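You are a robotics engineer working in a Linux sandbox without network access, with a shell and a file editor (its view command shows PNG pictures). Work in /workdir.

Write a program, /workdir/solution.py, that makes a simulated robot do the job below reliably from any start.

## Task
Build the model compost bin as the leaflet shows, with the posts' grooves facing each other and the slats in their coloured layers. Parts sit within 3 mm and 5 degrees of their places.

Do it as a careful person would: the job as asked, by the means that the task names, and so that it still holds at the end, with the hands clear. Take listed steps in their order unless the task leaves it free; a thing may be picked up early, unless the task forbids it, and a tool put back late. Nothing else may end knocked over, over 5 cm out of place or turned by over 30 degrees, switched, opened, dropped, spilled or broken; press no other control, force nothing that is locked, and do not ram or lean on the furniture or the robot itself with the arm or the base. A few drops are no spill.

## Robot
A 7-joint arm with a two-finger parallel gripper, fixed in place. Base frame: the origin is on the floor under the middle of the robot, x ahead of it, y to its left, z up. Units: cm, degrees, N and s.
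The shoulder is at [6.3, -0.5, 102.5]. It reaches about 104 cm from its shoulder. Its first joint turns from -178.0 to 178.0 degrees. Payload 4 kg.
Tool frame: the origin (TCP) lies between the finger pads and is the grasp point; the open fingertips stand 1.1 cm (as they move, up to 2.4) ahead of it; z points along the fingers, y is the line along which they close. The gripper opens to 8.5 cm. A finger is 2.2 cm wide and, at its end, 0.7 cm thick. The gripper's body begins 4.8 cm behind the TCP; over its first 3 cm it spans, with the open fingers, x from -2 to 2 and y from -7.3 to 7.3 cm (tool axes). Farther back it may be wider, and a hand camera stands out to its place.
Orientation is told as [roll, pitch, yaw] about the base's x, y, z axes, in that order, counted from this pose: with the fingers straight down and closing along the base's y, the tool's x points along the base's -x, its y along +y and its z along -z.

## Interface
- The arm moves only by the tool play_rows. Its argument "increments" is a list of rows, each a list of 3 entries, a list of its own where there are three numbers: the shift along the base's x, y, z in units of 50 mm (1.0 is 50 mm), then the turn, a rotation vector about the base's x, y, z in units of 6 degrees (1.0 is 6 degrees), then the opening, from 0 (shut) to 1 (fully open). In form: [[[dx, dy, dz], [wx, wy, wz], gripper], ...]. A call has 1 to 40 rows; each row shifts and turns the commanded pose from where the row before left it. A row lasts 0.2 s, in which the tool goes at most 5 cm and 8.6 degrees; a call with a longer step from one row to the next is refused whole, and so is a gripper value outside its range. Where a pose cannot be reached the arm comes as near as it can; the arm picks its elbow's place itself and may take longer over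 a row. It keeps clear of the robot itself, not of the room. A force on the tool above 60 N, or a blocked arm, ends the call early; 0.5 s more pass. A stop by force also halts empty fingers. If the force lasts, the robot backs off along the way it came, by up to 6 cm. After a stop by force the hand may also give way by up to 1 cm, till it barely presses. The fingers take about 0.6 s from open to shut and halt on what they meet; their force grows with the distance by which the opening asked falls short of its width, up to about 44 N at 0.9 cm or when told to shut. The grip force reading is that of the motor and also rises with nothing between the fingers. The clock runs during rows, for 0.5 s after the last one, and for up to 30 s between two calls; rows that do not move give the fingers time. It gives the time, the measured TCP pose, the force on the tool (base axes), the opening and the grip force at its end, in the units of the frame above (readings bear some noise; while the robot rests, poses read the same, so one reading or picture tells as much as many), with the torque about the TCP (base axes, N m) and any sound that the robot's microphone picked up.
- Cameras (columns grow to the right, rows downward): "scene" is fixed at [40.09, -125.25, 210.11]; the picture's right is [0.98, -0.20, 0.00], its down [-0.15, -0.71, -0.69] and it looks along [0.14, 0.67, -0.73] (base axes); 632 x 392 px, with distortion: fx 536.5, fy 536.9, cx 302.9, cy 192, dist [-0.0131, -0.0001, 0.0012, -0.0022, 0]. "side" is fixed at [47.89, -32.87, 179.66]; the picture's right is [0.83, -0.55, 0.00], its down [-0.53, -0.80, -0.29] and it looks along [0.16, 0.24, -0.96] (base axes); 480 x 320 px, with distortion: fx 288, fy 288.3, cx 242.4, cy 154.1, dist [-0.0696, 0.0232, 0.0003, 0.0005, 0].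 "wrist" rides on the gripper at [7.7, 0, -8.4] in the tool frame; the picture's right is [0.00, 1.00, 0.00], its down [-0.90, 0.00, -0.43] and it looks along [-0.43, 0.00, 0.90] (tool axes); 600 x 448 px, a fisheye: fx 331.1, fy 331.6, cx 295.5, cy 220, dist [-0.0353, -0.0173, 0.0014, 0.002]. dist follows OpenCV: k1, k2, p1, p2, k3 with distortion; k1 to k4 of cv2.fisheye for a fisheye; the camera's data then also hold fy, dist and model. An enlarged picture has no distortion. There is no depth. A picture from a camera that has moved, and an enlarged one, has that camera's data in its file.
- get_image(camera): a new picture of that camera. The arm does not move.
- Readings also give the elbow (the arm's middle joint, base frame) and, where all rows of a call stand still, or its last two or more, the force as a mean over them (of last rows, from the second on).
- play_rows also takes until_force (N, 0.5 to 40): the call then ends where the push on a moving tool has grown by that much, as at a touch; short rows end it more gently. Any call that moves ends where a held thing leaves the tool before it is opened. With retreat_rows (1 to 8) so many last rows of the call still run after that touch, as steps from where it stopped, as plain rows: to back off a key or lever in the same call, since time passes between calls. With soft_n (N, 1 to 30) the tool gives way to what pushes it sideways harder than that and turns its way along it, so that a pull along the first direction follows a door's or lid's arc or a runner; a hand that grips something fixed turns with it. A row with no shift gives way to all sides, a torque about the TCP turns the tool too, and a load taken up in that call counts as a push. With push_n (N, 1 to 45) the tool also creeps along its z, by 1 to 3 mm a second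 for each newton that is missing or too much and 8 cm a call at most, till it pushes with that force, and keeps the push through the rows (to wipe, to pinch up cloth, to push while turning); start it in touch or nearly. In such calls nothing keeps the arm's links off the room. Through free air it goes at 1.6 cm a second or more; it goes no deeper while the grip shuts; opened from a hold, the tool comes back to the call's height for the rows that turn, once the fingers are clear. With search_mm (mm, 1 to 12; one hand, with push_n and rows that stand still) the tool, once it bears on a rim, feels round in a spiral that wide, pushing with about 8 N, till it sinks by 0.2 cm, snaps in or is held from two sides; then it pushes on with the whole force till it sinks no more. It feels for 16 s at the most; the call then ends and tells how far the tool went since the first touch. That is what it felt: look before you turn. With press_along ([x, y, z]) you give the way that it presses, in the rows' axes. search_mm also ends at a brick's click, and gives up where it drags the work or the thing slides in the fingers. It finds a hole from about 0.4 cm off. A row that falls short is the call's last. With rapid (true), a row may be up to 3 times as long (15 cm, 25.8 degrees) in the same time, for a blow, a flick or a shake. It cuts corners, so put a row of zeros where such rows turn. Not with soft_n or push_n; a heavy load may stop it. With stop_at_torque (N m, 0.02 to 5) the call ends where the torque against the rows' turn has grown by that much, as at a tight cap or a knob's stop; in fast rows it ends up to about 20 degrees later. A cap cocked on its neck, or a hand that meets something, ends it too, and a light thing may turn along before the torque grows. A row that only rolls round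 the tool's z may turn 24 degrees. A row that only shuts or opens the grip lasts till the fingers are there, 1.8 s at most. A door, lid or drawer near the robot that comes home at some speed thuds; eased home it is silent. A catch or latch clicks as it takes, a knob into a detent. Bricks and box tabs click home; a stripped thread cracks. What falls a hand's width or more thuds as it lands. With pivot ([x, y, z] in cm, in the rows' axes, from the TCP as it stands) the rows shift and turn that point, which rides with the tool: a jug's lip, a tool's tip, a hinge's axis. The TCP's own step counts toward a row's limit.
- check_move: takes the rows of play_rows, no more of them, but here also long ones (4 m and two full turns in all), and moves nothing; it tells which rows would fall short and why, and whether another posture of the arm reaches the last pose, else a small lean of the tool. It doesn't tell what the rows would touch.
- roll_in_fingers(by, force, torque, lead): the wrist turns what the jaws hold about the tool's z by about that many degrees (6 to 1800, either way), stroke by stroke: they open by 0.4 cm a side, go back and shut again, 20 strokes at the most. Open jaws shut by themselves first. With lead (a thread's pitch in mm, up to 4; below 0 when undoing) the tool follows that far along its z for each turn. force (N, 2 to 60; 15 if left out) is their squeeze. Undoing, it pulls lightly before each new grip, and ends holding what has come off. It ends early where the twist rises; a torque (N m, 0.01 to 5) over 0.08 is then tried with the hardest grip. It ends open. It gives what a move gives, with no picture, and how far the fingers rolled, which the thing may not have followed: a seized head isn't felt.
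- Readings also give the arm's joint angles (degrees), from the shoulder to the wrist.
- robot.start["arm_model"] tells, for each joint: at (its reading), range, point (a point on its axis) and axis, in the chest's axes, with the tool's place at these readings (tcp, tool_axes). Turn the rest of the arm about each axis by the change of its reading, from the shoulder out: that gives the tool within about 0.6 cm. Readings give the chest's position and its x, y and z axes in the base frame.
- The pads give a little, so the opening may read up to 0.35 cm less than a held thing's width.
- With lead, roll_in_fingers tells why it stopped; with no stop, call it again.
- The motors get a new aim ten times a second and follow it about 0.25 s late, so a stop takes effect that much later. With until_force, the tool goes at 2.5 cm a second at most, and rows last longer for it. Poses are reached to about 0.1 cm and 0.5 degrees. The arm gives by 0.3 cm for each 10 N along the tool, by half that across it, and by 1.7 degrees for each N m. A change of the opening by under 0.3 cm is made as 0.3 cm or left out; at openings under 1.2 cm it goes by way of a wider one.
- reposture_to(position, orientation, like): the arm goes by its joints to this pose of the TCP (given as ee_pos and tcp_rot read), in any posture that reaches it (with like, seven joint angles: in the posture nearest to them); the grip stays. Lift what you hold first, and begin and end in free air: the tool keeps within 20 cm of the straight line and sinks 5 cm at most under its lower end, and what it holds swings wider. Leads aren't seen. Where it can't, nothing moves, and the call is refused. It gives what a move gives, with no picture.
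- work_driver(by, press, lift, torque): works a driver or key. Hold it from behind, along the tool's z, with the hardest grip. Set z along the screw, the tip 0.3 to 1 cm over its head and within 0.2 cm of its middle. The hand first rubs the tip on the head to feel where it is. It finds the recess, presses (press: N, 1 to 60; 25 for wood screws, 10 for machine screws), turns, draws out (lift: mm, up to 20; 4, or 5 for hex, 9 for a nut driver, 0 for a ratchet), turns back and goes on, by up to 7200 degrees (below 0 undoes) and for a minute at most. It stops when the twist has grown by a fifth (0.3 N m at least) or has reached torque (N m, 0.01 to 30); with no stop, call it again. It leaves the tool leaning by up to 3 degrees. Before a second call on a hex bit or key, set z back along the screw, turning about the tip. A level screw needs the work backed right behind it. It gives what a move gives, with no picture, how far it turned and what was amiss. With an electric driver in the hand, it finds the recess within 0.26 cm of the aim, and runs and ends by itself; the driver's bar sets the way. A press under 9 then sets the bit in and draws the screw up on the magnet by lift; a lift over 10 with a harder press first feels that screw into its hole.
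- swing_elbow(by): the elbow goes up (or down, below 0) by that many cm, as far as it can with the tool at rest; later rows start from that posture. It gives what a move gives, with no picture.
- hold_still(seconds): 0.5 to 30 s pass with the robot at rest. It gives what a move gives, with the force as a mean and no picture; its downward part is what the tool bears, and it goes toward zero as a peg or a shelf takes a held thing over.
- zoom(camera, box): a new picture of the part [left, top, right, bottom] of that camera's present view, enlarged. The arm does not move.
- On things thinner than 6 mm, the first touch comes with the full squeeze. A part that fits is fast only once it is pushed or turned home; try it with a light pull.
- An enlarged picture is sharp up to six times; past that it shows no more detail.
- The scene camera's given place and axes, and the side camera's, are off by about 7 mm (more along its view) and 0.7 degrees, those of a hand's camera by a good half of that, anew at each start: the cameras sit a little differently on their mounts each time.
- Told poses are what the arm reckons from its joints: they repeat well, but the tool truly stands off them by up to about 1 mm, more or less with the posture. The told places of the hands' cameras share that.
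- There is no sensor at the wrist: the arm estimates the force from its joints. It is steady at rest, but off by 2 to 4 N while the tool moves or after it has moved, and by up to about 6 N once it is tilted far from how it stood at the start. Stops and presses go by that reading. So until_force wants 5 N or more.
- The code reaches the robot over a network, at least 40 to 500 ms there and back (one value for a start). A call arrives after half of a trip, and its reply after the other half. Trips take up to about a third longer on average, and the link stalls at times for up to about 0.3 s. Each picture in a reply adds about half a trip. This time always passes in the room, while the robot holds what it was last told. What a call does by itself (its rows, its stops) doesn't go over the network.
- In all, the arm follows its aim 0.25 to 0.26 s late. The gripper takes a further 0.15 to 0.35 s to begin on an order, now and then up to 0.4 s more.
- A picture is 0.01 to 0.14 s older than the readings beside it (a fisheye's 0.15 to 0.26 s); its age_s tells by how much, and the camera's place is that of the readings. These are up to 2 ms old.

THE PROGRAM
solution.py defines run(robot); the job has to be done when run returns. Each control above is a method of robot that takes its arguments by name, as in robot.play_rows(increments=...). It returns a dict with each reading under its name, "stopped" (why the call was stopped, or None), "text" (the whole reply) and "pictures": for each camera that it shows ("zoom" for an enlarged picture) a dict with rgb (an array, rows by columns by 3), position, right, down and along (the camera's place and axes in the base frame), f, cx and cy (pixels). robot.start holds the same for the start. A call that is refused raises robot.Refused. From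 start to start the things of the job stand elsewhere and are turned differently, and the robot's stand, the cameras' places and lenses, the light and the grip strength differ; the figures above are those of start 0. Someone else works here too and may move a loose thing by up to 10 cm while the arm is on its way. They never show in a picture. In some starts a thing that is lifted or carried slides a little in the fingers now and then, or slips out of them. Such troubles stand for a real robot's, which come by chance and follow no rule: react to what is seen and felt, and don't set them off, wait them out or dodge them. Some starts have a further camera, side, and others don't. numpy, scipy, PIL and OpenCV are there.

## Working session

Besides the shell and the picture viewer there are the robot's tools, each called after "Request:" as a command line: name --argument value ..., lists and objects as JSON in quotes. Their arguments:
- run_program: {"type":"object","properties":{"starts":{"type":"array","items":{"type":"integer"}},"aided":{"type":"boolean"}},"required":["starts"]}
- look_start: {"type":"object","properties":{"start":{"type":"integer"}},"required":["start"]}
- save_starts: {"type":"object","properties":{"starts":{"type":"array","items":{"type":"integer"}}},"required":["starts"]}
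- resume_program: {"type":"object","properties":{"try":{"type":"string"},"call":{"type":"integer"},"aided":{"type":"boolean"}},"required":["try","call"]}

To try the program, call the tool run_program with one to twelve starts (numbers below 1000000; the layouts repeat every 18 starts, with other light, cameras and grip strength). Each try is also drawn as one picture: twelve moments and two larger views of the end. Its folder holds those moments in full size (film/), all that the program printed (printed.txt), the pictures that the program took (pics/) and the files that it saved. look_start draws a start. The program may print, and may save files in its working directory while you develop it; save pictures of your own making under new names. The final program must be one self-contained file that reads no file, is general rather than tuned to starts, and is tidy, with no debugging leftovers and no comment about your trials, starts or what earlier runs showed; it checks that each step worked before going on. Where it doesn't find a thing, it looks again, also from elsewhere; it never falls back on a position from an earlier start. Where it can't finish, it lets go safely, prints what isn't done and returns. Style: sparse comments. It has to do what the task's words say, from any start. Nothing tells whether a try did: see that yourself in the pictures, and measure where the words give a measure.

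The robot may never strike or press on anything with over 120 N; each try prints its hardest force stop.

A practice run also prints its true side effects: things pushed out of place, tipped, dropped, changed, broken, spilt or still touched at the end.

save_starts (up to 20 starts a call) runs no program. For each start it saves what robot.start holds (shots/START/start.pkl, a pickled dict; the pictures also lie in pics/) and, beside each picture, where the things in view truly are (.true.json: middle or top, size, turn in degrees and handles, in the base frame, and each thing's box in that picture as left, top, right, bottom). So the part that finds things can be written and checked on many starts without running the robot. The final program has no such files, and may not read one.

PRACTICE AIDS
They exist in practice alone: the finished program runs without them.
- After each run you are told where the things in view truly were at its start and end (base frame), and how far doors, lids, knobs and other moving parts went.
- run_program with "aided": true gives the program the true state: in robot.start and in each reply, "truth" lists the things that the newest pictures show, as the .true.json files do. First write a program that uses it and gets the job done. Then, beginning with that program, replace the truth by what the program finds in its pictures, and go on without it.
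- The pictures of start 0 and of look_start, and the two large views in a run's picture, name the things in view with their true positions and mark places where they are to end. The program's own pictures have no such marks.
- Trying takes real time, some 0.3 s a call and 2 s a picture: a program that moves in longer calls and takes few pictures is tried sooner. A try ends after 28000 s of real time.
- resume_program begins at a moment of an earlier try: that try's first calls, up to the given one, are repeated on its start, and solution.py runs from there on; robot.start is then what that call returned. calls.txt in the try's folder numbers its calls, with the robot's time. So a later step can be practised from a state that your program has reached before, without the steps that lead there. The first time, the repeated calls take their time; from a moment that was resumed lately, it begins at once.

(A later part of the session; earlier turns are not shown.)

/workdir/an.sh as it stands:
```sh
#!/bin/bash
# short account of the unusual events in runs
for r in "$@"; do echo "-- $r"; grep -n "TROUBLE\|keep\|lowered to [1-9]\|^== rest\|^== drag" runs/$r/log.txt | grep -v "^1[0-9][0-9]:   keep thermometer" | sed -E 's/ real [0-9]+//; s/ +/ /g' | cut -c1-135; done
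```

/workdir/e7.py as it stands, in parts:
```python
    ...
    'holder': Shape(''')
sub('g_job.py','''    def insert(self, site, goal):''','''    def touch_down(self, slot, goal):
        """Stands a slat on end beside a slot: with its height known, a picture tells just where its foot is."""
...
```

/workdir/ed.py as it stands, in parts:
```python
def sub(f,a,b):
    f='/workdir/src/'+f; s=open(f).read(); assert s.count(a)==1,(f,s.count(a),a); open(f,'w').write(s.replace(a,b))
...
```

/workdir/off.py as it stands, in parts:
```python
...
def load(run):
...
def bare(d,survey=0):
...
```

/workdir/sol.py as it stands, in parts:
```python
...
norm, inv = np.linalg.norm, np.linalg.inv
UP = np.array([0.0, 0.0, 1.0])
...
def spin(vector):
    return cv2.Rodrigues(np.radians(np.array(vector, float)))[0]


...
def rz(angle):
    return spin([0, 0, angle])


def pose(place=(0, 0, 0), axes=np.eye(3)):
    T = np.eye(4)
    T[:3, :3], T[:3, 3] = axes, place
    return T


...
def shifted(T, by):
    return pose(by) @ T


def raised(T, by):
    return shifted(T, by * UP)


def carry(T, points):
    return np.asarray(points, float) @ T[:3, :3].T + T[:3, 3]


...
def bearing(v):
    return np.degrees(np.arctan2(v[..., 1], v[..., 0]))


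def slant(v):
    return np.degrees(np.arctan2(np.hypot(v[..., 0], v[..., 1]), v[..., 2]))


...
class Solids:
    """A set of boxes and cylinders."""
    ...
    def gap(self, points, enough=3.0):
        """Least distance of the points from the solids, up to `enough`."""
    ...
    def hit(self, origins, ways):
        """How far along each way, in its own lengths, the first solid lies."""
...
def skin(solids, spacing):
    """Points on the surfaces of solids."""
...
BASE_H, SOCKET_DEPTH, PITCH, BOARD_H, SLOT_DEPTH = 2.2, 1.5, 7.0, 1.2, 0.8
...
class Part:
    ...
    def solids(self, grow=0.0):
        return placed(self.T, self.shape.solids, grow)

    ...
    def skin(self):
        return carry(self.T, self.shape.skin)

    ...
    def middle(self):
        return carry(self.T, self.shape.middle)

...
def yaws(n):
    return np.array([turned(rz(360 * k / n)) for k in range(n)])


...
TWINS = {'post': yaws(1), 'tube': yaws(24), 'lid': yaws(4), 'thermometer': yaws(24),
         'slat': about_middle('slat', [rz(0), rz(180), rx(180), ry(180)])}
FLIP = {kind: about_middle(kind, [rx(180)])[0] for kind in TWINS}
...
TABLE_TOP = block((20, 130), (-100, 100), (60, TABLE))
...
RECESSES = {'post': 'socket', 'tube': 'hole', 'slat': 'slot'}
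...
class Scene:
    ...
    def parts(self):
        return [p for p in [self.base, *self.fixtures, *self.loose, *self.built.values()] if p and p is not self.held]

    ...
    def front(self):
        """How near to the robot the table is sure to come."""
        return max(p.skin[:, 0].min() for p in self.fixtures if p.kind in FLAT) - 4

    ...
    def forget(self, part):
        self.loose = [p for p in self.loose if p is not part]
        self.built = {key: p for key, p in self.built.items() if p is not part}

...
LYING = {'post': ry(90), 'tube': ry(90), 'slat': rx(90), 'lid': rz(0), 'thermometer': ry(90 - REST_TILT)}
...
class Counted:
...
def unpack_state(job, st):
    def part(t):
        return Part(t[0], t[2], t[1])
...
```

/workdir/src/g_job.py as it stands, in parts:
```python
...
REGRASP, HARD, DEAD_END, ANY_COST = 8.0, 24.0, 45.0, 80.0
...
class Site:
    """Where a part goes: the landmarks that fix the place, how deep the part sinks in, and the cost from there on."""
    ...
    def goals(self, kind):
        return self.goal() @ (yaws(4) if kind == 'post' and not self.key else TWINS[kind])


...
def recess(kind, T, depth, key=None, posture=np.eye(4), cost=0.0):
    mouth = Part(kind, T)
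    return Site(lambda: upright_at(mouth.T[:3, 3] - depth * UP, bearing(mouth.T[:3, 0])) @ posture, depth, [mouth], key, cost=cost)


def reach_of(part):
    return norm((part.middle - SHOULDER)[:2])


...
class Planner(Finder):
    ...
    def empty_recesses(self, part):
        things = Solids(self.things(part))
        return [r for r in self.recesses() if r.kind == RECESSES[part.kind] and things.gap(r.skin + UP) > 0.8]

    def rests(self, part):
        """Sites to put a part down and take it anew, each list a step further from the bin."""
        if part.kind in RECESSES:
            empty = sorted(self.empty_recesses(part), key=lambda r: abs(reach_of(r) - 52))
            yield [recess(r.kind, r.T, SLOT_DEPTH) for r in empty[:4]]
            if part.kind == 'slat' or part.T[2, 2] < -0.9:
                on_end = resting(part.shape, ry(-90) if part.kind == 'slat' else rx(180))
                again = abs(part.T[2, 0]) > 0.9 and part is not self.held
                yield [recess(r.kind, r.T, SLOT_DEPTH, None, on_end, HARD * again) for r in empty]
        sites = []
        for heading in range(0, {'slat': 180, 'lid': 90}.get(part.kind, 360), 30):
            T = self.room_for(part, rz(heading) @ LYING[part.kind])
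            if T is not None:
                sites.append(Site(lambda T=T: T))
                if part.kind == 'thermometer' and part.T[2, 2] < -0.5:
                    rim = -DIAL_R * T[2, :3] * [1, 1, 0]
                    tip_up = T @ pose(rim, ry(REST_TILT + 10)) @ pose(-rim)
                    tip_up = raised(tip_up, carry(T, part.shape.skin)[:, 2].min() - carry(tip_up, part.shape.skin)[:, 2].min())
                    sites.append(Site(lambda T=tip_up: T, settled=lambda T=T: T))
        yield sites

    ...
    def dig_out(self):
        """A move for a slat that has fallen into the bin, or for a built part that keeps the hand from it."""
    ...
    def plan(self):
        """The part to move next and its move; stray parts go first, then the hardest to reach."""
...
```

View /workdir/view/ends.png

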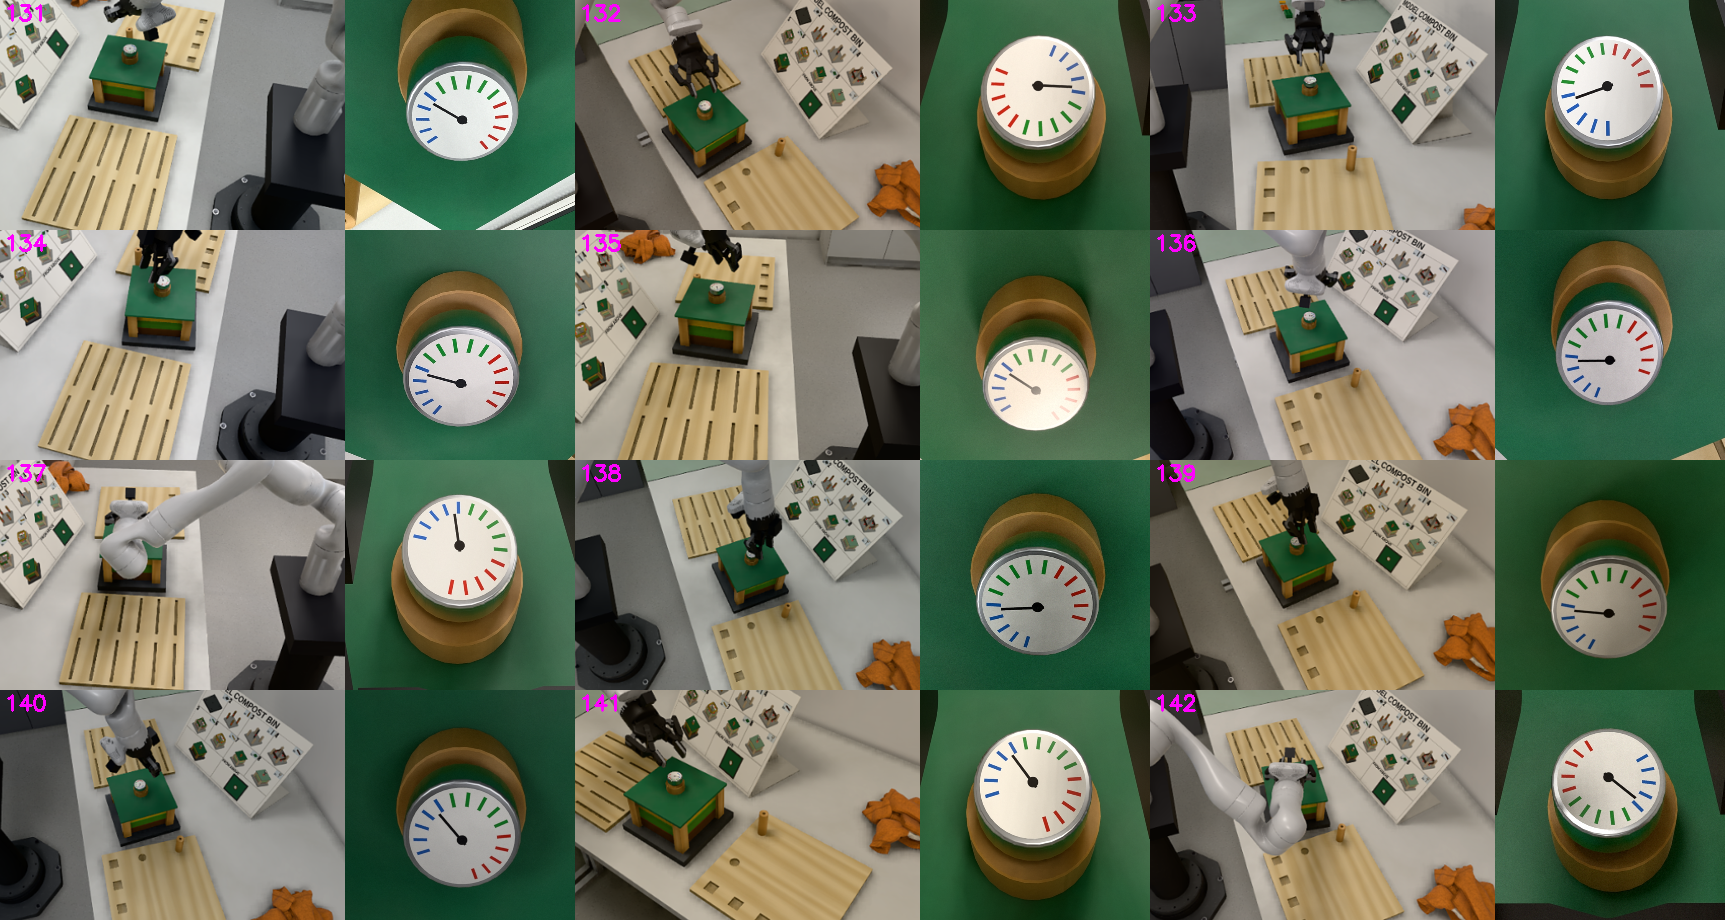

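```bash
cd /workdir && python - <<'EOF'
from ed import *
sub('g_job.py', "        return self.goal() @ (yaws(4) if kind == 'post' and not self.key else TWINS[kind])", "        return self.goal() @ TWINS[kind]")
sub('g_job.py', '''        if part.kind in RECESSES:
            empty = sorted(self.empty_recesses(part), key=lambda r: abs(reach_of(r) - 52))
            yield [recess(r.kind, r.T, SLOT_DEPTH) for r in empty[:4]]
''', '''        turns = yaws(4 if part.kind == 'post' else 1)
        if part.kind in RECESSES:
            empty = sorted(self.empty_recesses(part), key=lambda r: abs(reach_of(r) - 52))
            yield [recess(r.kind, r.T, SLOT_DEPTH, None, S) for r in empty[:4] for S in turns]
''')
sub('g_job.py', "yield [recess(r.kind, r.T, SLOT_DEPTH, None, on_end, HARD * again) for r in empty]", "yield [recess(r.kind, r.T, SLOT_DEPTH, None, on_end @ S, HARD * again) for r in empty for S in turns]")
sub('g_job.py', "                sites.append(Site(lambda T=T: T))\n", "                sites += [Site(lambda T=T @ S: T) for S in turns]\n")
EOF
python build.py --lib; cat > t_mr.py <<'EOF'
from off import *
import sys
sol.log=lambda *a,**k:None
def chain(j,p,most=14):
    steps=[]; res='LOOP'
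    for n in range(most):
        try: q,m=j.dig_out() or j.plan()
        except Trouble as e: res='FAIL'; break
        me='*' if q is p else ''
        if isinstance(m,Drag):
            j.drags.append((q.middle,m)); q.T=shifted(q.T,0.85*m.shift); steps.append(me+('drag' if m.on_top else 'push'))
            q.T=settle(j,q,q.T,np.random.default_rng(0),150)
        else:
            cost,g,goal,site=m
            j.forget(q); j.loose.append(q)
            q.T=site.settled()@inv(site.goal())@goal
            if q.kind=='slat' and q.T[2,2]<-0.5: q.T=q.T@FLIP['slat']
            q.parked=site.cost>DEAD_END
            steps.append(me+('put' if site.key else 'z%.0f_'%slant(goal[:3,2]))+'%.0f'%cost)
            if site.key:
                j.loose.remove(q); j.built[site.key]=q
                if q is p: res='ok'; break
    return res,steps
def settle(j,p,T,rng,n=600):
    world=Solids([TABLE_TOP]+[s for q in j.parts() if q is not p for s in q.solids()])
    com=p.shape.middle if p.kind!='thermometer' else np.zeros(3)
    sk=p.shape.skin
    def drop(T):
        pts=carry(T,sk); top=pts[:,2]+1.0
        return raised(T,(1.0-world.hit(pts+UP,-UP)).max()) if world.gap(pts+UP)>0 else None
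    for h in range(40):
        S=drop(T)
        if S is not None: break
        T=raised(T,1)
    T=S
    for k in range(n):
        c=carry(T,com); a=4*(1-k/n)+0.5
        d=np.r_[rng.normal(0,0.03*a,2),0]
        S=drop(pose(c+d,spin(rng.normal(0,a,3)*[1,1,0.3]))@pose(-c)@T)
        if S is not None and carry(S,com)[2]<c[2]-0.15*norm(d): T=S
    return T
if __name__=='__main__':
  for f in sys.argv[1:]:
    r,k,T,name=pickle.load(open(f,'rb'))
    d=load(r); j=bare(d,[]); unpack_state(j,d['states'][k]); j.arm.width=8.5
    p,m=j.plan(); p.T=T; j.farthest=p.skin[:,0].max(); t=time.time()
    print(f,name,p.middle.round(1),*chain(j,p,8),'%.0fs'%(time.time()-t),flush=True)
EOF
python - <<'EOF'
import pickle,glob
for f in glob.glob('/workdir/mc/*.pkl'): print(f,pickle.load(open(f,'rb'))[3])
EOF
timeout 300 python t_mr.py $(python - <<'EOF'
import pickle,glob
print(*[f for f in glob.glob('/workdir/mc/*.pkl') if pickle.load(open(f,'rb'))[3]=='post'])
EOF
)
```

```text
2449 lines
/workdir/mc/b3_1798257253.pkl brown slat
/workdir/mc/b3_1798256348.pkl post
/workdir/mc/b3_1798256226.pkl post
/workdir/mc/1_1798254642.pkl brown slat
/workdir/mc/b3_1798256348.pkl post [ 64.  -23.2  77.5] ok ['*z90_16', '*put7'] 9s
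/workdir/mc/b3_1798256226.pkl post [ 60.5 -18.8  77.5] ok ['*z90_16', '*put7'] 11s
```

```bash
cd /workdir && cat > t_mc3.py <<'EOF'
from t_mr import *
seed=int(sys.argv[1]); rng=np.random.default_rng(seed)
runs=['039_start%d'%s for s in (118,120,121,123,124,125,126,127,128,129,130)]
D={r:load(r) for r in runs}
t_end=time.time()+float(sys.argv[2])
while time.time()<t_end:
    r=rng.choice(runs); d=D[r]
    want=rng.choice([0,1,2,3,4,5,6,7,8,9,10,11,12,13,14,15,16,18,18])
    k=min(c for c,s in d['states'].items() if len(s['built'])==want)
    j=bare(d,[]); unpack_state(j,d['states'][k]); j.arm.width=8.5
    try: p,m=j.plan()
    except Trouble: continue
    if isinstance(m,Drag): continue
    goal=m[2]; s=rng.choice([0,rng.random(),1])
    c=p.middle*(1-s)+s*goal[:3,3]+np.array([rng.normal(0,4),rng.normal(0,4),0])
    R=rz(rng.normal(0,20)+bearing((p.T if s<0.5 else goal)[:3,0])+(rng.uniform(0,360) if p.kind!='slat' else 0))@LYING[p.kind]@spin(rng.normal(0,15,3))
    if p.kind=='post': R=R@rz(90*rng.integers(4))
    T=pose([*c[:2],98],R)@pose(-p.shape.middle)
    T=settle(j,p,T,rng)
    if p.kind=='slat' and T[2,2]<0: T=T@FLIP['slat']
    if carry(T,p.shape.skin)[:,0].min()<j.front()-2 or carry(T,p.shape.middle)[2]>(82 if want<18 else 90): continue
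    p.T=T; j.farthest=p.skin[:,0].max(); start=p.middle.round(1); t=time.time()
    res,steps=chain(j,p)
    f='mc/c%d_%d.pkl'%(seed,time.time())
    print(res,r,k,want,p.kind,start,'rel',(carry(inv(j.base.T),start))[:2].round(0),'x',T[:3,0].round(1),'z',T[:3,2].round(1),' '.join(steps),'%.0fs'%(time.time()-t),f*(res!='ok'),flush=True)
    if res!='ok': pickle.dump((r,k,T,p.name),open(f,'wb'))
EOF
(OMP_NUM_THREADS=1 nohup python t_mc3.py 5 1100 > mc5.txt 2>&1 &) ; (OMP_NUM_THREADS=1 nohup python t_mc3.py 6 1100 > mc6.txt 2>&1 &); sleep 45; cat mc5.txt mc6.txt; cp sol.py sol_mc.py; python build.py --drops "post=0.4,tube=0.3,most=2" --stop 5
```

```text
ok 039_start127 557 15 slat [70.1  0.2 76.7] rel [ 7. 11.] x [-0.9 -0.4  0.2] z [ 0.4 -0.5  0.8] *z90_46 *z90_21 *put5 28s 
ok 039_start124 352 10 slat [ 60.8 -17.4  79.8] rel [ 3. -6.] x [ 0.7 -0.7 -0. ] z [-0.7 -0.7  0. ] *z90_34 *z90_21 *put5 18s 
ok 039_start124 69 0 post [ 48.3 -62.6  76.4] rel [-43.  -0.] x [-0. -0. -1.] z [ 0.9 -0.5 -0. ] *z90_18 *put6 3s 
ok 039_start126 574 18 thermometer [ 66.6 -24.   75.7] rel [-14.  -3.] x [-0.8  0.2 -0.5] z [0.2 1.  0. ] *z76_21 *put6 2s 
ok 039_start118 292 7 slat [52.2  6.7 77.9] rel [22.  6.] x [ 0.  1. -0.] z [ 0.9 -0.   0.5] *z90_29 *put7 10s 
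ok 039_start120 471 14 slat [60.8 11.3 75.6] rel [-1. 28.] x [-0.  1.  0.] z [1. 0. 0.] *z90_21 *put5 1s 
2449 lines
```

Request:
run_program --starts '[209,210,211,212,213,214,215,216]'

```text
start 209: the program ran to its end; ended at 691 s after 314 calls; force stops 0; side effects: none; picture: runs/044_start209/film.png
truly, at the start (base frame, cm): compost bin base middle [60.8, -4.2, 75.1], turned -90.0 degrees; brown slat middle [67.9, 15.3, 76.0], turned -92.0 degrees; brown slat middle [72.9, 15.1, 76.0], turned -92.0 degrees; brown slat middle [47.9, 15.9, 76.0], turned -92.0 degrees; brown slat middle [52.9, 15.7, 76.0], turned -92.0 degrees; green slat middle [53.4, 31.4, 76.0], turned -92.0 degrees; green slat middle [58.4, 31.3, 76.0], turned -92.0 degrees; green slat middle [63.4, 31.1, 76.0], turned -92.0 degrees; green slat middle [62.9, 15.4, 76.0], turned -92.0 degrees; yellow slat middle [48.4, 31.6, 76.0], turned -92.0 degrees; yellow slat middle [73.4, 30.8, 76.0], turned -92.0 degrees; yellow slat middle [57.9, 15.6, 76.0], turned -92.0 degrees; yellow slat middle [68.4, 31.0, 76.0], turned -92.0 degrees; grooved post middle [48.2, -23.4, 79.9], turned 3.0 degrees; grooved post middle [48.5, -30.2, 79.9], turned -87.0 degrees; grooved post middle [48.8, -37.0, 79.9], turned -177.0 degrees
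truly, at the end (base frame, cm): compost bin base middle [60.8, -4.2, 75.1], turned -90.0 degrees; brown slat middle [67.9, 15.3, 76.0], turned -92.0 degrees; brown slat middle [72.9, 15.1, 76.0], turned -92.0 degrees; brown slat middle [47.9, 15.9, 76.0], turned -92.0 degrees; brown slat middle [52.9, 15.7, 76.0], turned -92.0 degrees; green slat middle [53.4, 31.4, 76.0], turned -92.0 degrees; green slat middle [58.4, 31.3, 76.0], turned -92.0 degrees; green slat middle [63.4, 31.1, 76.0], turned -92.0 degrees; green slat middle [62.9, 15.4, 76.0], turned -92.0 degrees; yellow slat middle [48.4, 31.6, 76.0], turned -92.0 degrees; yellow slat middle [73.4, 30.8, 76.0], turned -92.0 degrees; yellow slat middle [57.9, 15.6, 76.0], turned -92.0 degrees; yellow slat middle [68.4, 31.0, 76.0], turned -92.0 degrees; grooved post middle [67.8, 2.8, 80.3], turned 180.0 degrees; grooved post middle [53.9, -11.3, 80.3], turned 1.0 degrees; grooved post middle [53.8, 2.7, 80.3], turned -90.0 degrees
trouble: harness drop
built 5 real 874 s waiting 361 sim 690.6 pics 73
Not done (harness drop): brown slat, brown slat, brown slat, brown slat, green slat, green slat, green slat, green slat, yellow slat, yellow slat, yellow slat, yellow slat, lid, thermometer

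start 210: the program ran to its end; ended at 677 s after 295 calls; force stops 0; side effects: none; picture: runs/044_start210/film.png
truly, at the start (base frame, cm): compost bin base middle [63.0, -16.5, 75.1], turned -87.0 degrees; brown slat middle [68.3, 5.2, 76.0], turned -93.0 degrees; brown slat middle [73.3, 4.9, 76.0], turned -93.0 degrees; brown slat middle [48.3, 6.2, 76.0], turned -93.0 degrees; brown slat middle [53.3, 5.9, 76.0], turned -93.0 degrees; green slat middle [54.1, 21.6, 76.0], turned -93.0 degrees; green slat middle [59.1, 21.4, 76.0], turned -93.0 degrees; green slat middle [64.1, 21.1, 76.0], turned -93.0 degrees; green slat middle [63.3, 5.4, 76.0], turned -93.0 degrees; yellow slat middle [49.1, 21.9, 76.0], turned -93.0 degrees; yellow slat middle [74.0, 20.6, 76.0], turned -93.0 degrees; yellow slat middle [58.3, 5.7, 76.0], turned -93.0 degrees; yellow slat middle [69.1, 20.9, 76.0], turned -93.0 degrees; grooved post middle [48.5, -32.9, 79.9], turned -1.0 degrees; grooved post middle [48.4, -39.7, 79.9], turned -91.0 degrees; grooved post middle [48.3, -46.5, 79.9], turned 179.0 degrees
truly, at the end (base frame, cm): compost bin base middle [63.0, -16.5, 75.1], turned -87.0 degrees; brown slat middle [68.3, 5.2, 76.0], turned -93.0 degrees; brown slat middle [73.3, 4.9, 76.0], turned -93.0 degrees; brown slat middle [48.3, 6.2, 76.0], turned -93.0 degrees; brown slat middle [53.3, 5.9, 76.0], turned -93.0 degrees; green slat middle [54.1, 21.6, 76.0], turned -93.0 degrees; green slat middle [59.1, 21.4, 76.0], turned -93.0 degrees; green slat middle [64.1, 21.1, 76.0], turned -93.0 degrees; green slat middle [63.3, 5.4, 76.0], turned -93.0 degrees; yellow slat middle [49.1, 21.9, 76.0], turned -93.0 degrees; yellow slat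 middle [74.0, 20.6, 76.0], turned -93.0 degrees; yellow slat middle [58.3, 5.7, 76.0], turned -93.0 degrees; yellow slat middle [69.1, 20.9, 76.0], turned -93.0 degrees; grooved post middle [56.5, -23.9, 80.3], turned 3.0 degrees; grooved post middle [55.7, -9.9, 80.3], turned -87.0 degrees; grooved post middle [70.5, -23.1, 80.3], turned 93.0 degrees
trouble: harness drop
trouble: cannot see how the post is held
trouble: cannot see how the post is held
trouble: harness drop
built 5 real 786 s waiting 342 sim 677.0 pics 68
Not done (harness drop): brown slat, brown slat, brown slat, brown slat, green slat, green slat, green slat, green slat, yellow slat, yellow slat, yellow slat, yellow slat, lid, thermometer

start 211: the program ran to its end; ended at 1415 s after 638 calls; force stops 0; side effects: none; picture: runs/044_start211/film.png
truly, at the start (base frame, cm): compost bin base middle [55.1, -4.0, 75.1], turned -90.0 degrees; brown slat middle [63.5, 16.0, 76.0], turned -90.0 degrees; brown slat middle [68.5, 16.0, 76.0], turned -90.0 degrees; brown slat middle [43.5, 16.0, 76.0], turned -90.0 degrees; brown slat middle [48.5, 16.0, 76.0], turned -90.0 degrees; green slat middle [48.5, 31.7, 76.0], turned -90.0 degrees; green slat middle [53.5, 31.7, 76.0], turned -90.0 degrees; green slat middle [58.5, 31.7, 76.0], turned -90.0 degrees; green slat middle [58.5, 16.0, 76.0], turned -90.0 degrees; yellow slat middle [43.5, 31.7, 76.0], turned -90.0 degrees; yellow slat middle [68.5, 31.7, 76.0], turned -90.0 degrees; yellow slat middle [53.5, 16.0, 76.0], turned -90.0 degrees; yellow slat middle [63.5, 31.7, 76.0], turned -90.0 degrees; grooved post middle [44.0, -22.4, 79.9], turned -3.0 degrees; grooved post middle [43.6, -29.2, 79.9], turned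 -93.0 degrees; grooved post middle [43.3, -36.0, 79.9], turned 177.0 degrees
truly, at the end (base frame, cm): compost bin base middle [55.1, -4.0, 75.1], turned -90.0 degrees; brown slat middle [63.5, 16.0, 76.0], turned -90.0 degrees; brown slat middle [68.5, 16.0, 76.0], turned -90.0 degrees; brown slat middle [43.5, 16.0, 76.0], turned -90.0 degrees; brown slat middle [48.5, 16.0, 76.0], turned -90.0 degrees; green slat middle [48.5, 31.7, 76.0], turned -90.0 degrees; green slat middle [53.5, 31.7, 76.0], turned -90.0 degrees; green slat middle [58.5, 31.7, 76.0], turned -90.0 degrees; green slat middle [58.5, 16.0, 76.0], turned -90.0 degrees; yellow slat middle [43.5, 31.7, 76.0], turned -90.0 degrees; yellow slat middle [68.5, 31.7, 76.0], turned -90.0 degrees; yellow slat middle [53.5, 16.0, 76.0], turned -90.0 degrees; yellow slat middle [63.5, 31.7, 76.0], turned -90.0 degrees; grooved post middle [62.1, -11.0, 80.3], turned 90.0 degrees; grooved post middle [43.2, -36.0, 79.9], turned 87.0 degrees; grooved post middle [48.1, -11.0, 80.3], turned 0.0 degrees
trouble: harness drop
trouble: cannot see how the post is held
trouble: cannot see how the post is held
trouble: the post is not where it was
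trouble: harness drop
trouble: the hand cannot get at the post
trouble: the hand cannot get at the post
trouble: the hand cannot get at the post
trouble: the hand cannot get at the post
trouble: the hand cannot get at the post
trouble: the hand cannot get at the post
built 3 real 1317 s waiting 701 sim 1415.1 pics 172
Not done (the hand cannot get at the post): post, tube, brown slat, brown slat, brown slat, brown slat, green slat, green slat, green slat, green slat, yellow slat, yellow slat, yellow slat, yellow slat, lid, thermometer

start 212: the program ran to its end; ended at 422 s after 193 calls; force stops 0; side effects: none; picture: runs/044_start212/film.png
truly, at the start (base frame, cm): compost bin base middle [65.0, -20.6, 75.1], turned -86.0 degrees; brown slat middle [73.5, 1.0, 76.0], turned -90.0 degrees; brown slat middle [78.5, 1.0, 76.0], turned -90.0 degrees; brown slat middle [53.5, 1.0, 76.0], turned -90.0 degrees; brown slat middle [58.5, 1.0, 76.0], turned -90.0 degrees; green slat middle [58.5, 16.7, 76.0], turned -90.0 degrees; green slat middle [63.5, 16.7, 76.0], turned -90.0 degrees; green slat middle [68.5, 16.7, 76.0], turned -90.0 degrees; green slat middle [68.5, 1.0, 76.0], turned -90.0 degrees; yellow slat middle [53.5, 16.7, 76.0], turned -90.0 degrees; yellow slat middle [78.5, 16.7, 76.0], turned -90.0 degrees; yellow slat middle [63.5, 1.0, 76.0], turned -90.0 degrees; yellow slat middle [73.5, 16.7, 76.0], turned -90.0 degrees; grooved post middle [52.7, -36.8, 79.9], turned 0.0 degrees; grooved post middle [52.6, -43.6, 79.9], turned -90.0 degrees; grooved post middle [52.6, -50.4, 79.9], turned 180.0 degrees
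truly, at the end (base frame, cm): compost bin base middle [65.0, -20.6, 75.1], turned -86.0 degrees; brown slat middle [73.5, 1.0, 76.0], turned -90.0 degrees; brown slat middle [78.5, 1.0, 76.0], turned -90.0 degrees; brown slat middle [53.5, 1.0, 76.0], turned -90.0 degrees; brown slat middle [58.5, 1.0, 76.0], turned -90.0 degrees; green slat middle [58.5, 16.7, 76.0], turned -90.0 degrees; green slat middle [63.5, 16.7, 76.0], turned -90.0 degrees; green slat middle [68.5, 16.7, 76.0], turned -90.0 degrees; green slat middle [68.5, 1.0, 76.0], turned -90.0 degrees; yellow slat middle [53.5, 16.7, 76.0], turned -90.0 degrees; yellow slat middle [78.5, 16.7, 76.0], turned -90.0 degrees; yellow slat middle [63.5, 1.0, 76.0], turned -90.0 degrees; yellow slat middle [73.5, 16.7, 76.0], turned -90.0 degrees; grooved post middle [72.5, -27.1, 80.3], turned 94.0 degrees; grooved post middle [57.5, -14.2, 80.3], turned -86.0 degrees; grooved post middle [71.4, -13.1, 80.3], turned -176.0 degrees
built 5 real 541 s waiting 221 sim 421.4 pics 43
Not done (no headway): brown slat, brown slat, brown slat, brown slat, green slat, green slat, green slat, green slat, yellow slat, yellow slat, yellow slat, yellow slat, lid, thermometer

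start 213: the program ran to its end; ended at 946 s after 361 calls; force stops 0; side effects: none; picture: runs/044_start213/film.png
truly, at the start (base frame, cm): compost bin base middle [54.4, -14.2, 75.1], turned -90.0 degrees; brown slat middle [63.5, 6.0, 76.0], turned -90.0 degrees; brown slat middle [68.5, 6.0, 76.0], turned -90.0 degrees; brown slat middle [43.5, 6.0, 76.0], turned -90.0 degrees; brown slat middle [48.5, 6.0, 76.0], turned -90.0 degrees; green slat middle [48.5, 21.7, 76.0], turned -90.0 degrees; green slat middle [53.5, 21.7, 76.0], turned -90.0 degrees; green slat middle [58.5, 21.7, 76.0], turned -90.0 degrees; green slat middle [58.5, 6.0, 76.0], turned -90.0 degrees; yellow slat middle [43.5, 21.7, 76.0], turned -90.0 degrees; yellow slat middle [68.5, 21.7, 76.0], turned -90.0 degrees; yellow slat middle [53.5, 6.0, 76.0], turned -90.0 degrees; yellow slat middle [63.5, 21.7, 76.0], turned -90.0 degrees; grooved post middle [43.3, -33.1, 79.9], turned -1.0 degrees; grooved post middle [43.2, -39.9, 79.9], turned -91.0 degrees; grooved post middle [43.1, -46.7, 79.9], turned 179.0 degrees
truly, at the end (base frame, cm): compost bin base middle [54.4, -14.2, 75.1], turned -90.0 degrees; brown slat middle [63.5, 6.0, 76.0], turned -90.0 degrees; brown slat middle [68.5, 6.0, 76.0], turned -90.0 degrees; brown slat middle [43.5, 6.0, 76.0], turned -90.0 degrees; brown slat middle [48.5, 6.0, 76.0], turned -90.0 degrees; green slat middle [48.5, 21.7, 76.0], turned -90.0 degrees; green slat middle [53.5, 21.7, 76.0], turned -90.0 degrees; green slat middle [58.5, 21.7, 76.0], turned -90.0 degrees; green slat middle [58.5, 6.0, 76.0], turned -90.0 degrees; yellow slat middle [43.5, 21.7, 76.0], turned -90.0 degrees; yellow slat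 middle [68.5, 21.7, 76.0], turned -90.0 degrees; yellow slat middle [53.5, 6.0, 76.0], turned -90.0 degrees; yellow slat middle [63.5, 21.7, 76.0], turned -90.0 degrees; grooved post middle [61.4, -7.2, 80.3], turned -179.0 degrees; grooved post middle [61.4, -21.2, 80.3], turned 91.0 degrees; grooved post middle [47.4, -7.2, 80.3], turned -90.0 degrees
trouble: harness drop
trouble: harness drop
trouble: a part slipped out of the fingers
built 5 real 1065 s waiting 442 sim 945.4 pics 79
Not done (a part slipped out of the fingers): brown slat, brown slat, brown slat, brown slat, green slat, green slat, green slat, green slat, yellow slat, yellow slat, yellow slat, yellow slat, lid, thermometer

start 214: the program ran to its end; ended at 562 s after 271 calls; force stops 0; side effects: none; picture: runs/044_start214/film.png
truly, at the start (base frame, cm): compost bin base middle [54.5, -19.9, 75.1], turned -98.0 degrees; brown slat middle [63.5, 0.9, 76.0], turned -90.0 degrees; brown slat middle [68.5, 0.9, 76.0], turned -90.0 degrees; brown slat middle [43.5, 0.9, 76.0], turned -90.0 degrees; brown slat middle [48.5, 0.9, 76.0], turned -90.0 degrees; green slat middle [48.5, 16.6, 76.0], turned -90.0 degrees; green slat middle [53.5, 16.6, 76.0], turned -90.0 degrees; green slat middle [58.5, 16.6, 76.0], turned -90.0 degrees; green slat middle [58.5, 0.9, 76.0], turned -90.0 degrees; yellow slat middle [43.5, 16.6, 76.0], turned -90.0 degrees; yellow slat middle [68.5, 16.6, 76.0], turned -90.0 degrees; yellow slat middle [53.5, 0.9, 76.0], turned -90.0 degrees; yellow slat middle [63.5, 16.6, 76.0], turned -90.0 degrees; grooved post middle [43.3, -37.7, 79.9], turned 2.0 degrees; grooved post middle [43.5, -44.5, 79.9], turned -88.0 degrees; grooved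 post middle [43.7, -51.3, 79.9], turned -178.0 degrees
truly, at the end (base frame, cm): compost bin base middle [54.5, -19.9, 75.1], turned -98.0 degrees; brown slat middle [63.5, 0.9, 76.0], turned -90.0 degrees; brown slat middle [68.5, 0.9, 76.0], turned -90.0 degrees; brown slat middle [43.5, 0.9, 76.0], turned -90.0 degrees; brown slat middle [48.5, 0.9, 76.0], turned -90.0 degrees; green slat middle [48.5, 16.6, 76.0], turned -90.0 degrees; green slat middle [53.5, 16.6, 76.0], turned -90.0 degrees; green slat middle [58.5, 16.6, 76.0], turned -90.0 degrees; green slat middle [58.5, 0.9, 76.0], turned -90.0 degrees; yellow slat middle [43.5, 16.6, 76.0], turned -90.0 degrees; yellow slat middle [68.5, 16.6, 76.0], turned -90.0 degrees; yellow slat middle [53.5, 0.9, 76.0], turned -90.0 degrees; yellow slat middle [63.5, 16.6, 76.0], turned -90.0 degrees; grooved post middle [62.5, -14.0, 80.3], turned 172.0 degrees; grooved post middle [60.5, -27.8, 80.3], turned 82.0 degrees; grooved post middle [48.6, -12.0, 80.3], turned -99.0 degrees
trouble: harness drop
trouble: harness drop
built 5 real 679 s waiting 293 sim 561.5 pics 62
Not done (harness drop): brown slat, brown slat, brown slat, brown slat, green slat, green slat, green slat, green slat, yellow slat, yellow slat, yellow slat, yellow slat, lid, thermometer

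start 215: the program ran to its end; ended at 669 s after 287 calls; force stops 0; side effects: none; picture: runs/044_start215/film.png
truly, at the start (base frame, cm): compost bin base middle [64.0, -4.0, 75.1], turned -94.0 degrees; brown slat middle [73.5, 16.0, 76.0], turned -90.0 degrees; brown slat middle [78.5, 16.0, 76.0], turned -90.0 degrees; brown slat middle [53.5, 16.0, 76.0], turned -90.0 degrees; brown slat middle [58.5, 16.0, 76.0], turned -90.0 degrees; green slat middle [58.5, 31.7, 76.0], turned -90.0 degrees; green slat middle [63.5, 31.7, 76.0], turned -90.0 degrees; green slat middle [68.5, 31.7, 76.0], turned -90.0 degrees; green slat middle [68.5, 16.0, 76.0], turned -90.0 degrees; yellow slat middle [53.5, 31.7, 76.0], turned -90.0 degrees; yellow slat middle [78.5, 31.7, 76.0], turned -90.0 degrees; yellow slat middle [63.5, 16.0, 76.0], turned -90.0 degrees; yellow slat middle [73.5, 31.7, 76.0], turned -90.0 degrees; grooved post middle [54.5, -22.3, 79.9], turned -2.0 degrees; grooved post middle [54.2, -29.1, 79.9], turned -92.0 degrees; grooved post middle [54.0, -35.9, 79.9], turned 178.0 degrees
truly, at the end (base frame, cm): compost bin base middle [64.0, -4.0, 75.1], turned -94.0 degrees; brown slat middle [73.5, 16.0, 76.0], turned -90.0 degrees; brown slat middle [78.5, 16.0, 76.0], turned -90.0 degrees; brown slat middle [53.5, 16.0, 76.0], turned -90.0 degrees; brown slat middle [58.5, 16.0, 76.0], turned -90.0 degrees; green slat middle [58.5, 31.7, 76.0], turned -90.0 degrees; green slat middle [63.5, 31.7, 76.0], turned -90.0 degrees; green slat middle [68.5, 31.7, 76.0], turned -90.0 degrees; green slat middle [68.5, 16.0, 76.0], turned -90.0 degrees; yellow slat middle [53.5, 31.7, 76.0], turned -90.0 degrees; yellow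 slat middle [78.5, 31.7, 76.0], turned -90.0 degrees; yellow slat middle [63.5, 16.0, 76.0], turned -90.0 degrees; yellow slat middle [73.5, 31.7, 76.0], turned -90.0 degrees; grooved post middle [57.5, 3.5, 80.3], turned -95.0 degrees; grooved post middle [70.6, -11.4, 80.3], turned 86.0 degrees; grooved post middle [56.6, -10.5, 80.3], turned -4.0 degrees
trouble: harness drop
trouble: harness drop
built 5 real 757 s waiting 355 sim 668.9 pics 68
Not done (harness drop): brown slat, brown slat, brown slat, brown slat, green slat, green slat, green slat, green slat, yellow slat, yellow slat, yellow slat, yellow slat, lid, thermometer

start 216: the program ran to its end; ended at 693 s after 294 calls; force stops 0; side effects: none; picture: runs/044_start216/film.png
truly, at the start (base frame, cm): compost bin base middle [64.1, -9.5, 75.1], turned -94.0 degrees; brown slat middle [73.5, 11.0, 76.0], turned -90.0 degrees; brown slat middle [78.5, 11.0, 76.0], turned -90.0 degrees; brown slat middle [53.5, 11.0, 76.0], turned -90.0 degrees; brown slat middle [58.5, 11.0, 76.0], turned -90.0 degrees; green slat middle [58.5, 26.7, 76.0], turned -90.0 degrees; green slat middle [63.5, 26.7, 76.0], turned -90.0 degrees; green slat middle [68.5, 26.7, 76.0], turned -90.0 degrees; green slat middle [68.5, 11.0, 76.0], turned -90.0 degrees; yellow slat middle [53.5, 26.7, 76.0], turned -90.0 degrees; yellow slat middle [78.5, 26.7, 76.0], turned -90.0 degrees; yellow slat middle [63.5, 11.0, 76.0], turned -90.0 degrees; yellow slat middle [73.5, 26.7, 76.0], turned -90.0 degrees; grooved post middle [53.0, -26.0, 79.9], turned -3.0 degrees; grooved post middle [52.7, -32.8, 79.9], turned -93.0 degrees; grooved post middle [52.3, -39.6, 79.9], turned 177.0 degrees
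truly, at the end (base frame, cm): compost bin base middle [64.1, -9.5, 75.1], turned -94.0 degrees; brown slat middle [73.5, 11.0, 76.0], turned -90.0 degrees; brown slat middle [78.5, 11.0, 76.0], turned -90.0 degrees; brown slat middle [53.5, 11.0, 76.0], turned -90.0 degrees; brown slat middle [58.5, 11.0, 76.0], turned -90.0 degrees; green slat middle [58.5, 26.7, 76.0], turned -90.0 degrees; green slat middle [63.5, 26.7, 76.0], turned -90.0 degrees; green slat middle [68.5, 26.7, 76.0], turned -90.0 degrees; green slat middle [68.5, 11.0, 76.0], turned -90.0 degrees; yellow slat middle [53.5, 26.7, 76.0], turned -90.0 degrees; yellow slat middle [78.5, 26.7, 76.0], turned -90.0 degrees; yellow slat middle [63.5, 11.0, 76.0], turned -90.0 degrees; yellow slat middle [73.5, 26.7, 76.0], turned -90.0 degrees; grooved post middle [57.6, -2.1, 80.3], turned -94.0 degrees; grooved post middle [70.7, -16.9, 80.3], turned 87.0 degrees; grooved post middle [56.7, -16.1, 80.3], turned -4.0 degrees
trouble: harness drop
trouble: cannot see how the post is held
trouble: cannot see how the post is held
trouble: harness drop
built 5 real 781 s waiting 354 sim 692.5 pics 67
Not done (harness drop): brown slat, brown slat, brown slat, brown slat, green slat, green slat, green slat, green slat, yellow slat, yellow slat, yellow slat, yellow slat, lid, thermometer
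```

```bash
cd /workdir; cp final_v2j.py solution.py; ./an.sh 044_start211 044_start210 044_start216 | cut -c1-140; cat mc5.txt mc6.txt | awk '{print $1,$5}' | sort | uniq -c; grep -hv "^ok" mc5.txt mc6.txt
```

```text
-- 044_start211
210:TROUBLE Trouble('harness drop') t 289.6 call 111 [ 44.21 -35.99 87.13]
213:== rest z0 [ 43.32 -36.04] post [ 43.31 -35.99 79.96] z0 cost 10.3 leans 0 -33 w 2.5 [ 0.12 -1.33 8.15] t 293.3 call 114
218:TROUBLE Trouble('cannot see how the post is held') t 306.4 call 118 [ 50.63 -33.84 88.43]
221:TROUBLE Trouble('cannot see how the post is held') t 312.6 call 121 [ 50.64 -33.82 90.88]
253: keep post 0.86 gap -0.06 [50.49 -6.96 77.44] [ 1. -0.06 -0.01] [-0.06 -1. 0.01] 
296:TROUBLE Trouble('the post is not where it was') t 421.6 call 170 [ 47.99 -8.89 101.89]
327: keep post 0.96 gap -1.05 [ 48.14 -11.07 80.38] [ 1. -0.01 -0. ] [ 0. -0. 1.] 
346:TROUBLE Trouble('harness drop') t 480.9 call 193 [ 54.98 -28.69 87.42]
377: keep post 0.80 gap -0.21 [ 58.01 -23.11 76.84] [-0.06 -0.05 1. ] [0.78 0.62 0.08] 
378:== rest z90 [57.86 -8.87] post [ 58.01 -23.11 76.84] z85 cost 16.3 leans 0 5 w 2.4 [ 2.08 -0. 6.78] t 526.8 call 220
419: keep post 0.78 gap -0.07 [55.2 -4.1 77.43] [0.86 0.51 0.01] [ 0.51 -0.86 -0. ] 
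420:== rest z0 [ 42.96 -42.81] post [55.2 -4.1 77.43] z90 cost 15.4 leans -40 50 w 2.4 [0. 2.06 8.33] t 608.9 call 250
469: keep post 0.86 gap -0.56 [ 42.87 -42.79 79.86] [-1. 0.07 -0. ] [-0. -0. -1.] 
470:== rest z180 [ 43.32 -36.04] post [ 42.87 -42.79 79.86] z180 cost 59.0 leans 0 0 w 2.4 [ 0. -0. 0.11] t 687.8 call 284
516: keep post 0.85 gap -0.57 [ 43.25 -36.03 79.85] [ 0.05 1. -0. ] [ 0. -0. -1.] 
546:TROUBLE Trouble('the hand cannot get at the post') t 826.5 call 343 [ 54.13 -10.98 86.2 ]
583: keep post 0.82 gap -0.54 [ 43.26 -36.03 79.88] [ 0.06 1. -0. ] [ 0. -0. -1.] 
585:TROUBLE Trouble('the hand cannot get at the post') t 938.0 call 401 [ 28.02 -39.95 92.72]
623: keep post 0.85 gap -0.55 [ 43.26 -36.02 79.86] [ 0.06 1. -0. ] [-0. -0. -1.] 
625:TROUBLE Trouble('the hand cannot get at the post') t 1051.6 call 458 [ 28.21 -39.87 92.88]
665: keep post 0.84 gap -0.58 [ 43.27 -36.02 79.84] [ 0.06 1. -0. ] [ 0. -0. -1.] 
667:TROUBLE Trouble('the hand cannot get at the post') t 1170.3 call 519 [ 28.38 -39.85 92.92]
704: keep post 0.84 gap -0.58 [ 43.26 -36.03 79.84] [ 0.05 1. -0. ] [ 0. -0. -1.] 
706:TROUBLE Trouble('the hand cannot get at the post') t 1283.0 call 577 [ 28. -40.2 92.75]
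744: keep post 0.85 gap -0.54 [ 43.27 -36.02 79.88] [ 0.05 1. -0. ] [ 0. -0. -1.] 
746:TROUBLE Trouble('the hand cannot get at the post') t 1393.7 call 634 [ 28.2 -39.85 92.83]
-- 044_start210
216:TROUBLE Trouble('harness drop') t 285.1 call 110 [ 58.55 -39.6 87.37]
219:TROUBLE Trouble('cannot see how the post is held') t 289.0 call 113 [ 58.59 -39.6 89.68]
222:TROUBLE Trouble('cannot see how the post is held') t 295.8 call 116 [ 58.56 -39.61 92.19]
225:TROUBLE Trouble('harness drop') t 309.7 call 119 [ 57.35 -20.87 91.5 ]
256: keep post 0.80 gap -0.11 [ 57.31 -16.41 77.45] [-0.02 -0.01 1. ] [-0.03 1. 0.01] 
311: keep post 0.82 gap -0.99 [55.73 -9.93 80.44] [-1. -0.05 0. ] [0. 0. 1.] 
-- 044_start216
176:TROUBLE Trouble('harness drop') t 224.4 call 78 [ 68.04 -22.14 87.5 ]
179:TROUBLE Trouble('cannot see how the post is held') t 228.2 call 81 [ 68. -21.99 89.64]
182:TROUBLE Trouble('cannot see how the post is held') t 235.6 call 84 [ 68.03 -21.99 92.17]
214: keep post 0.79 gap 0.00 [ 71.85 -16.81 81.75] [-0.15 -0.99 0. ] [0. 0. 1.] 
232:TROUBLE Trouble('harness drop') t 317.2 call 115 [ 56.81 -12.56 87.71]
235:== rest z0 [ 52.09 -46.49] post [ 71.81 -16.85 81.72] z0 cost 8.0 leans -0 -1 w 2.4 [-1.46 0.02 11.59] t 321.1 call 118
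272: keep post 0.91 gap -0.44 [ 52.11 -46.44 79.92] [ 1. -0.05 -0. ] [0. 0. 1.] 
409: lowered to 1.36 (0, 0)
      1 FAIL slat
      1 FAIL thermometer
      5 ok post
     21 ok slat
      4 ok thermometer
      2 ok tube
FAIL 039_start127 531 14 slat [63.  -8.1 77.2] rel [-0.  3.] x [-1.  -0.1  0. ] z [ 0.1 -0.9  0.4] put0 put0 335s mc/c5_1798258406.pkl
FAIL 039_start128 564 18 thermometer [ 68.  -16.1  75.5] rel [  9. -12.] x [ 0.  -0.5 -0.9] z [-0.7 -0.6  0.3]  4s mc/c6_1798257464.pkl
```

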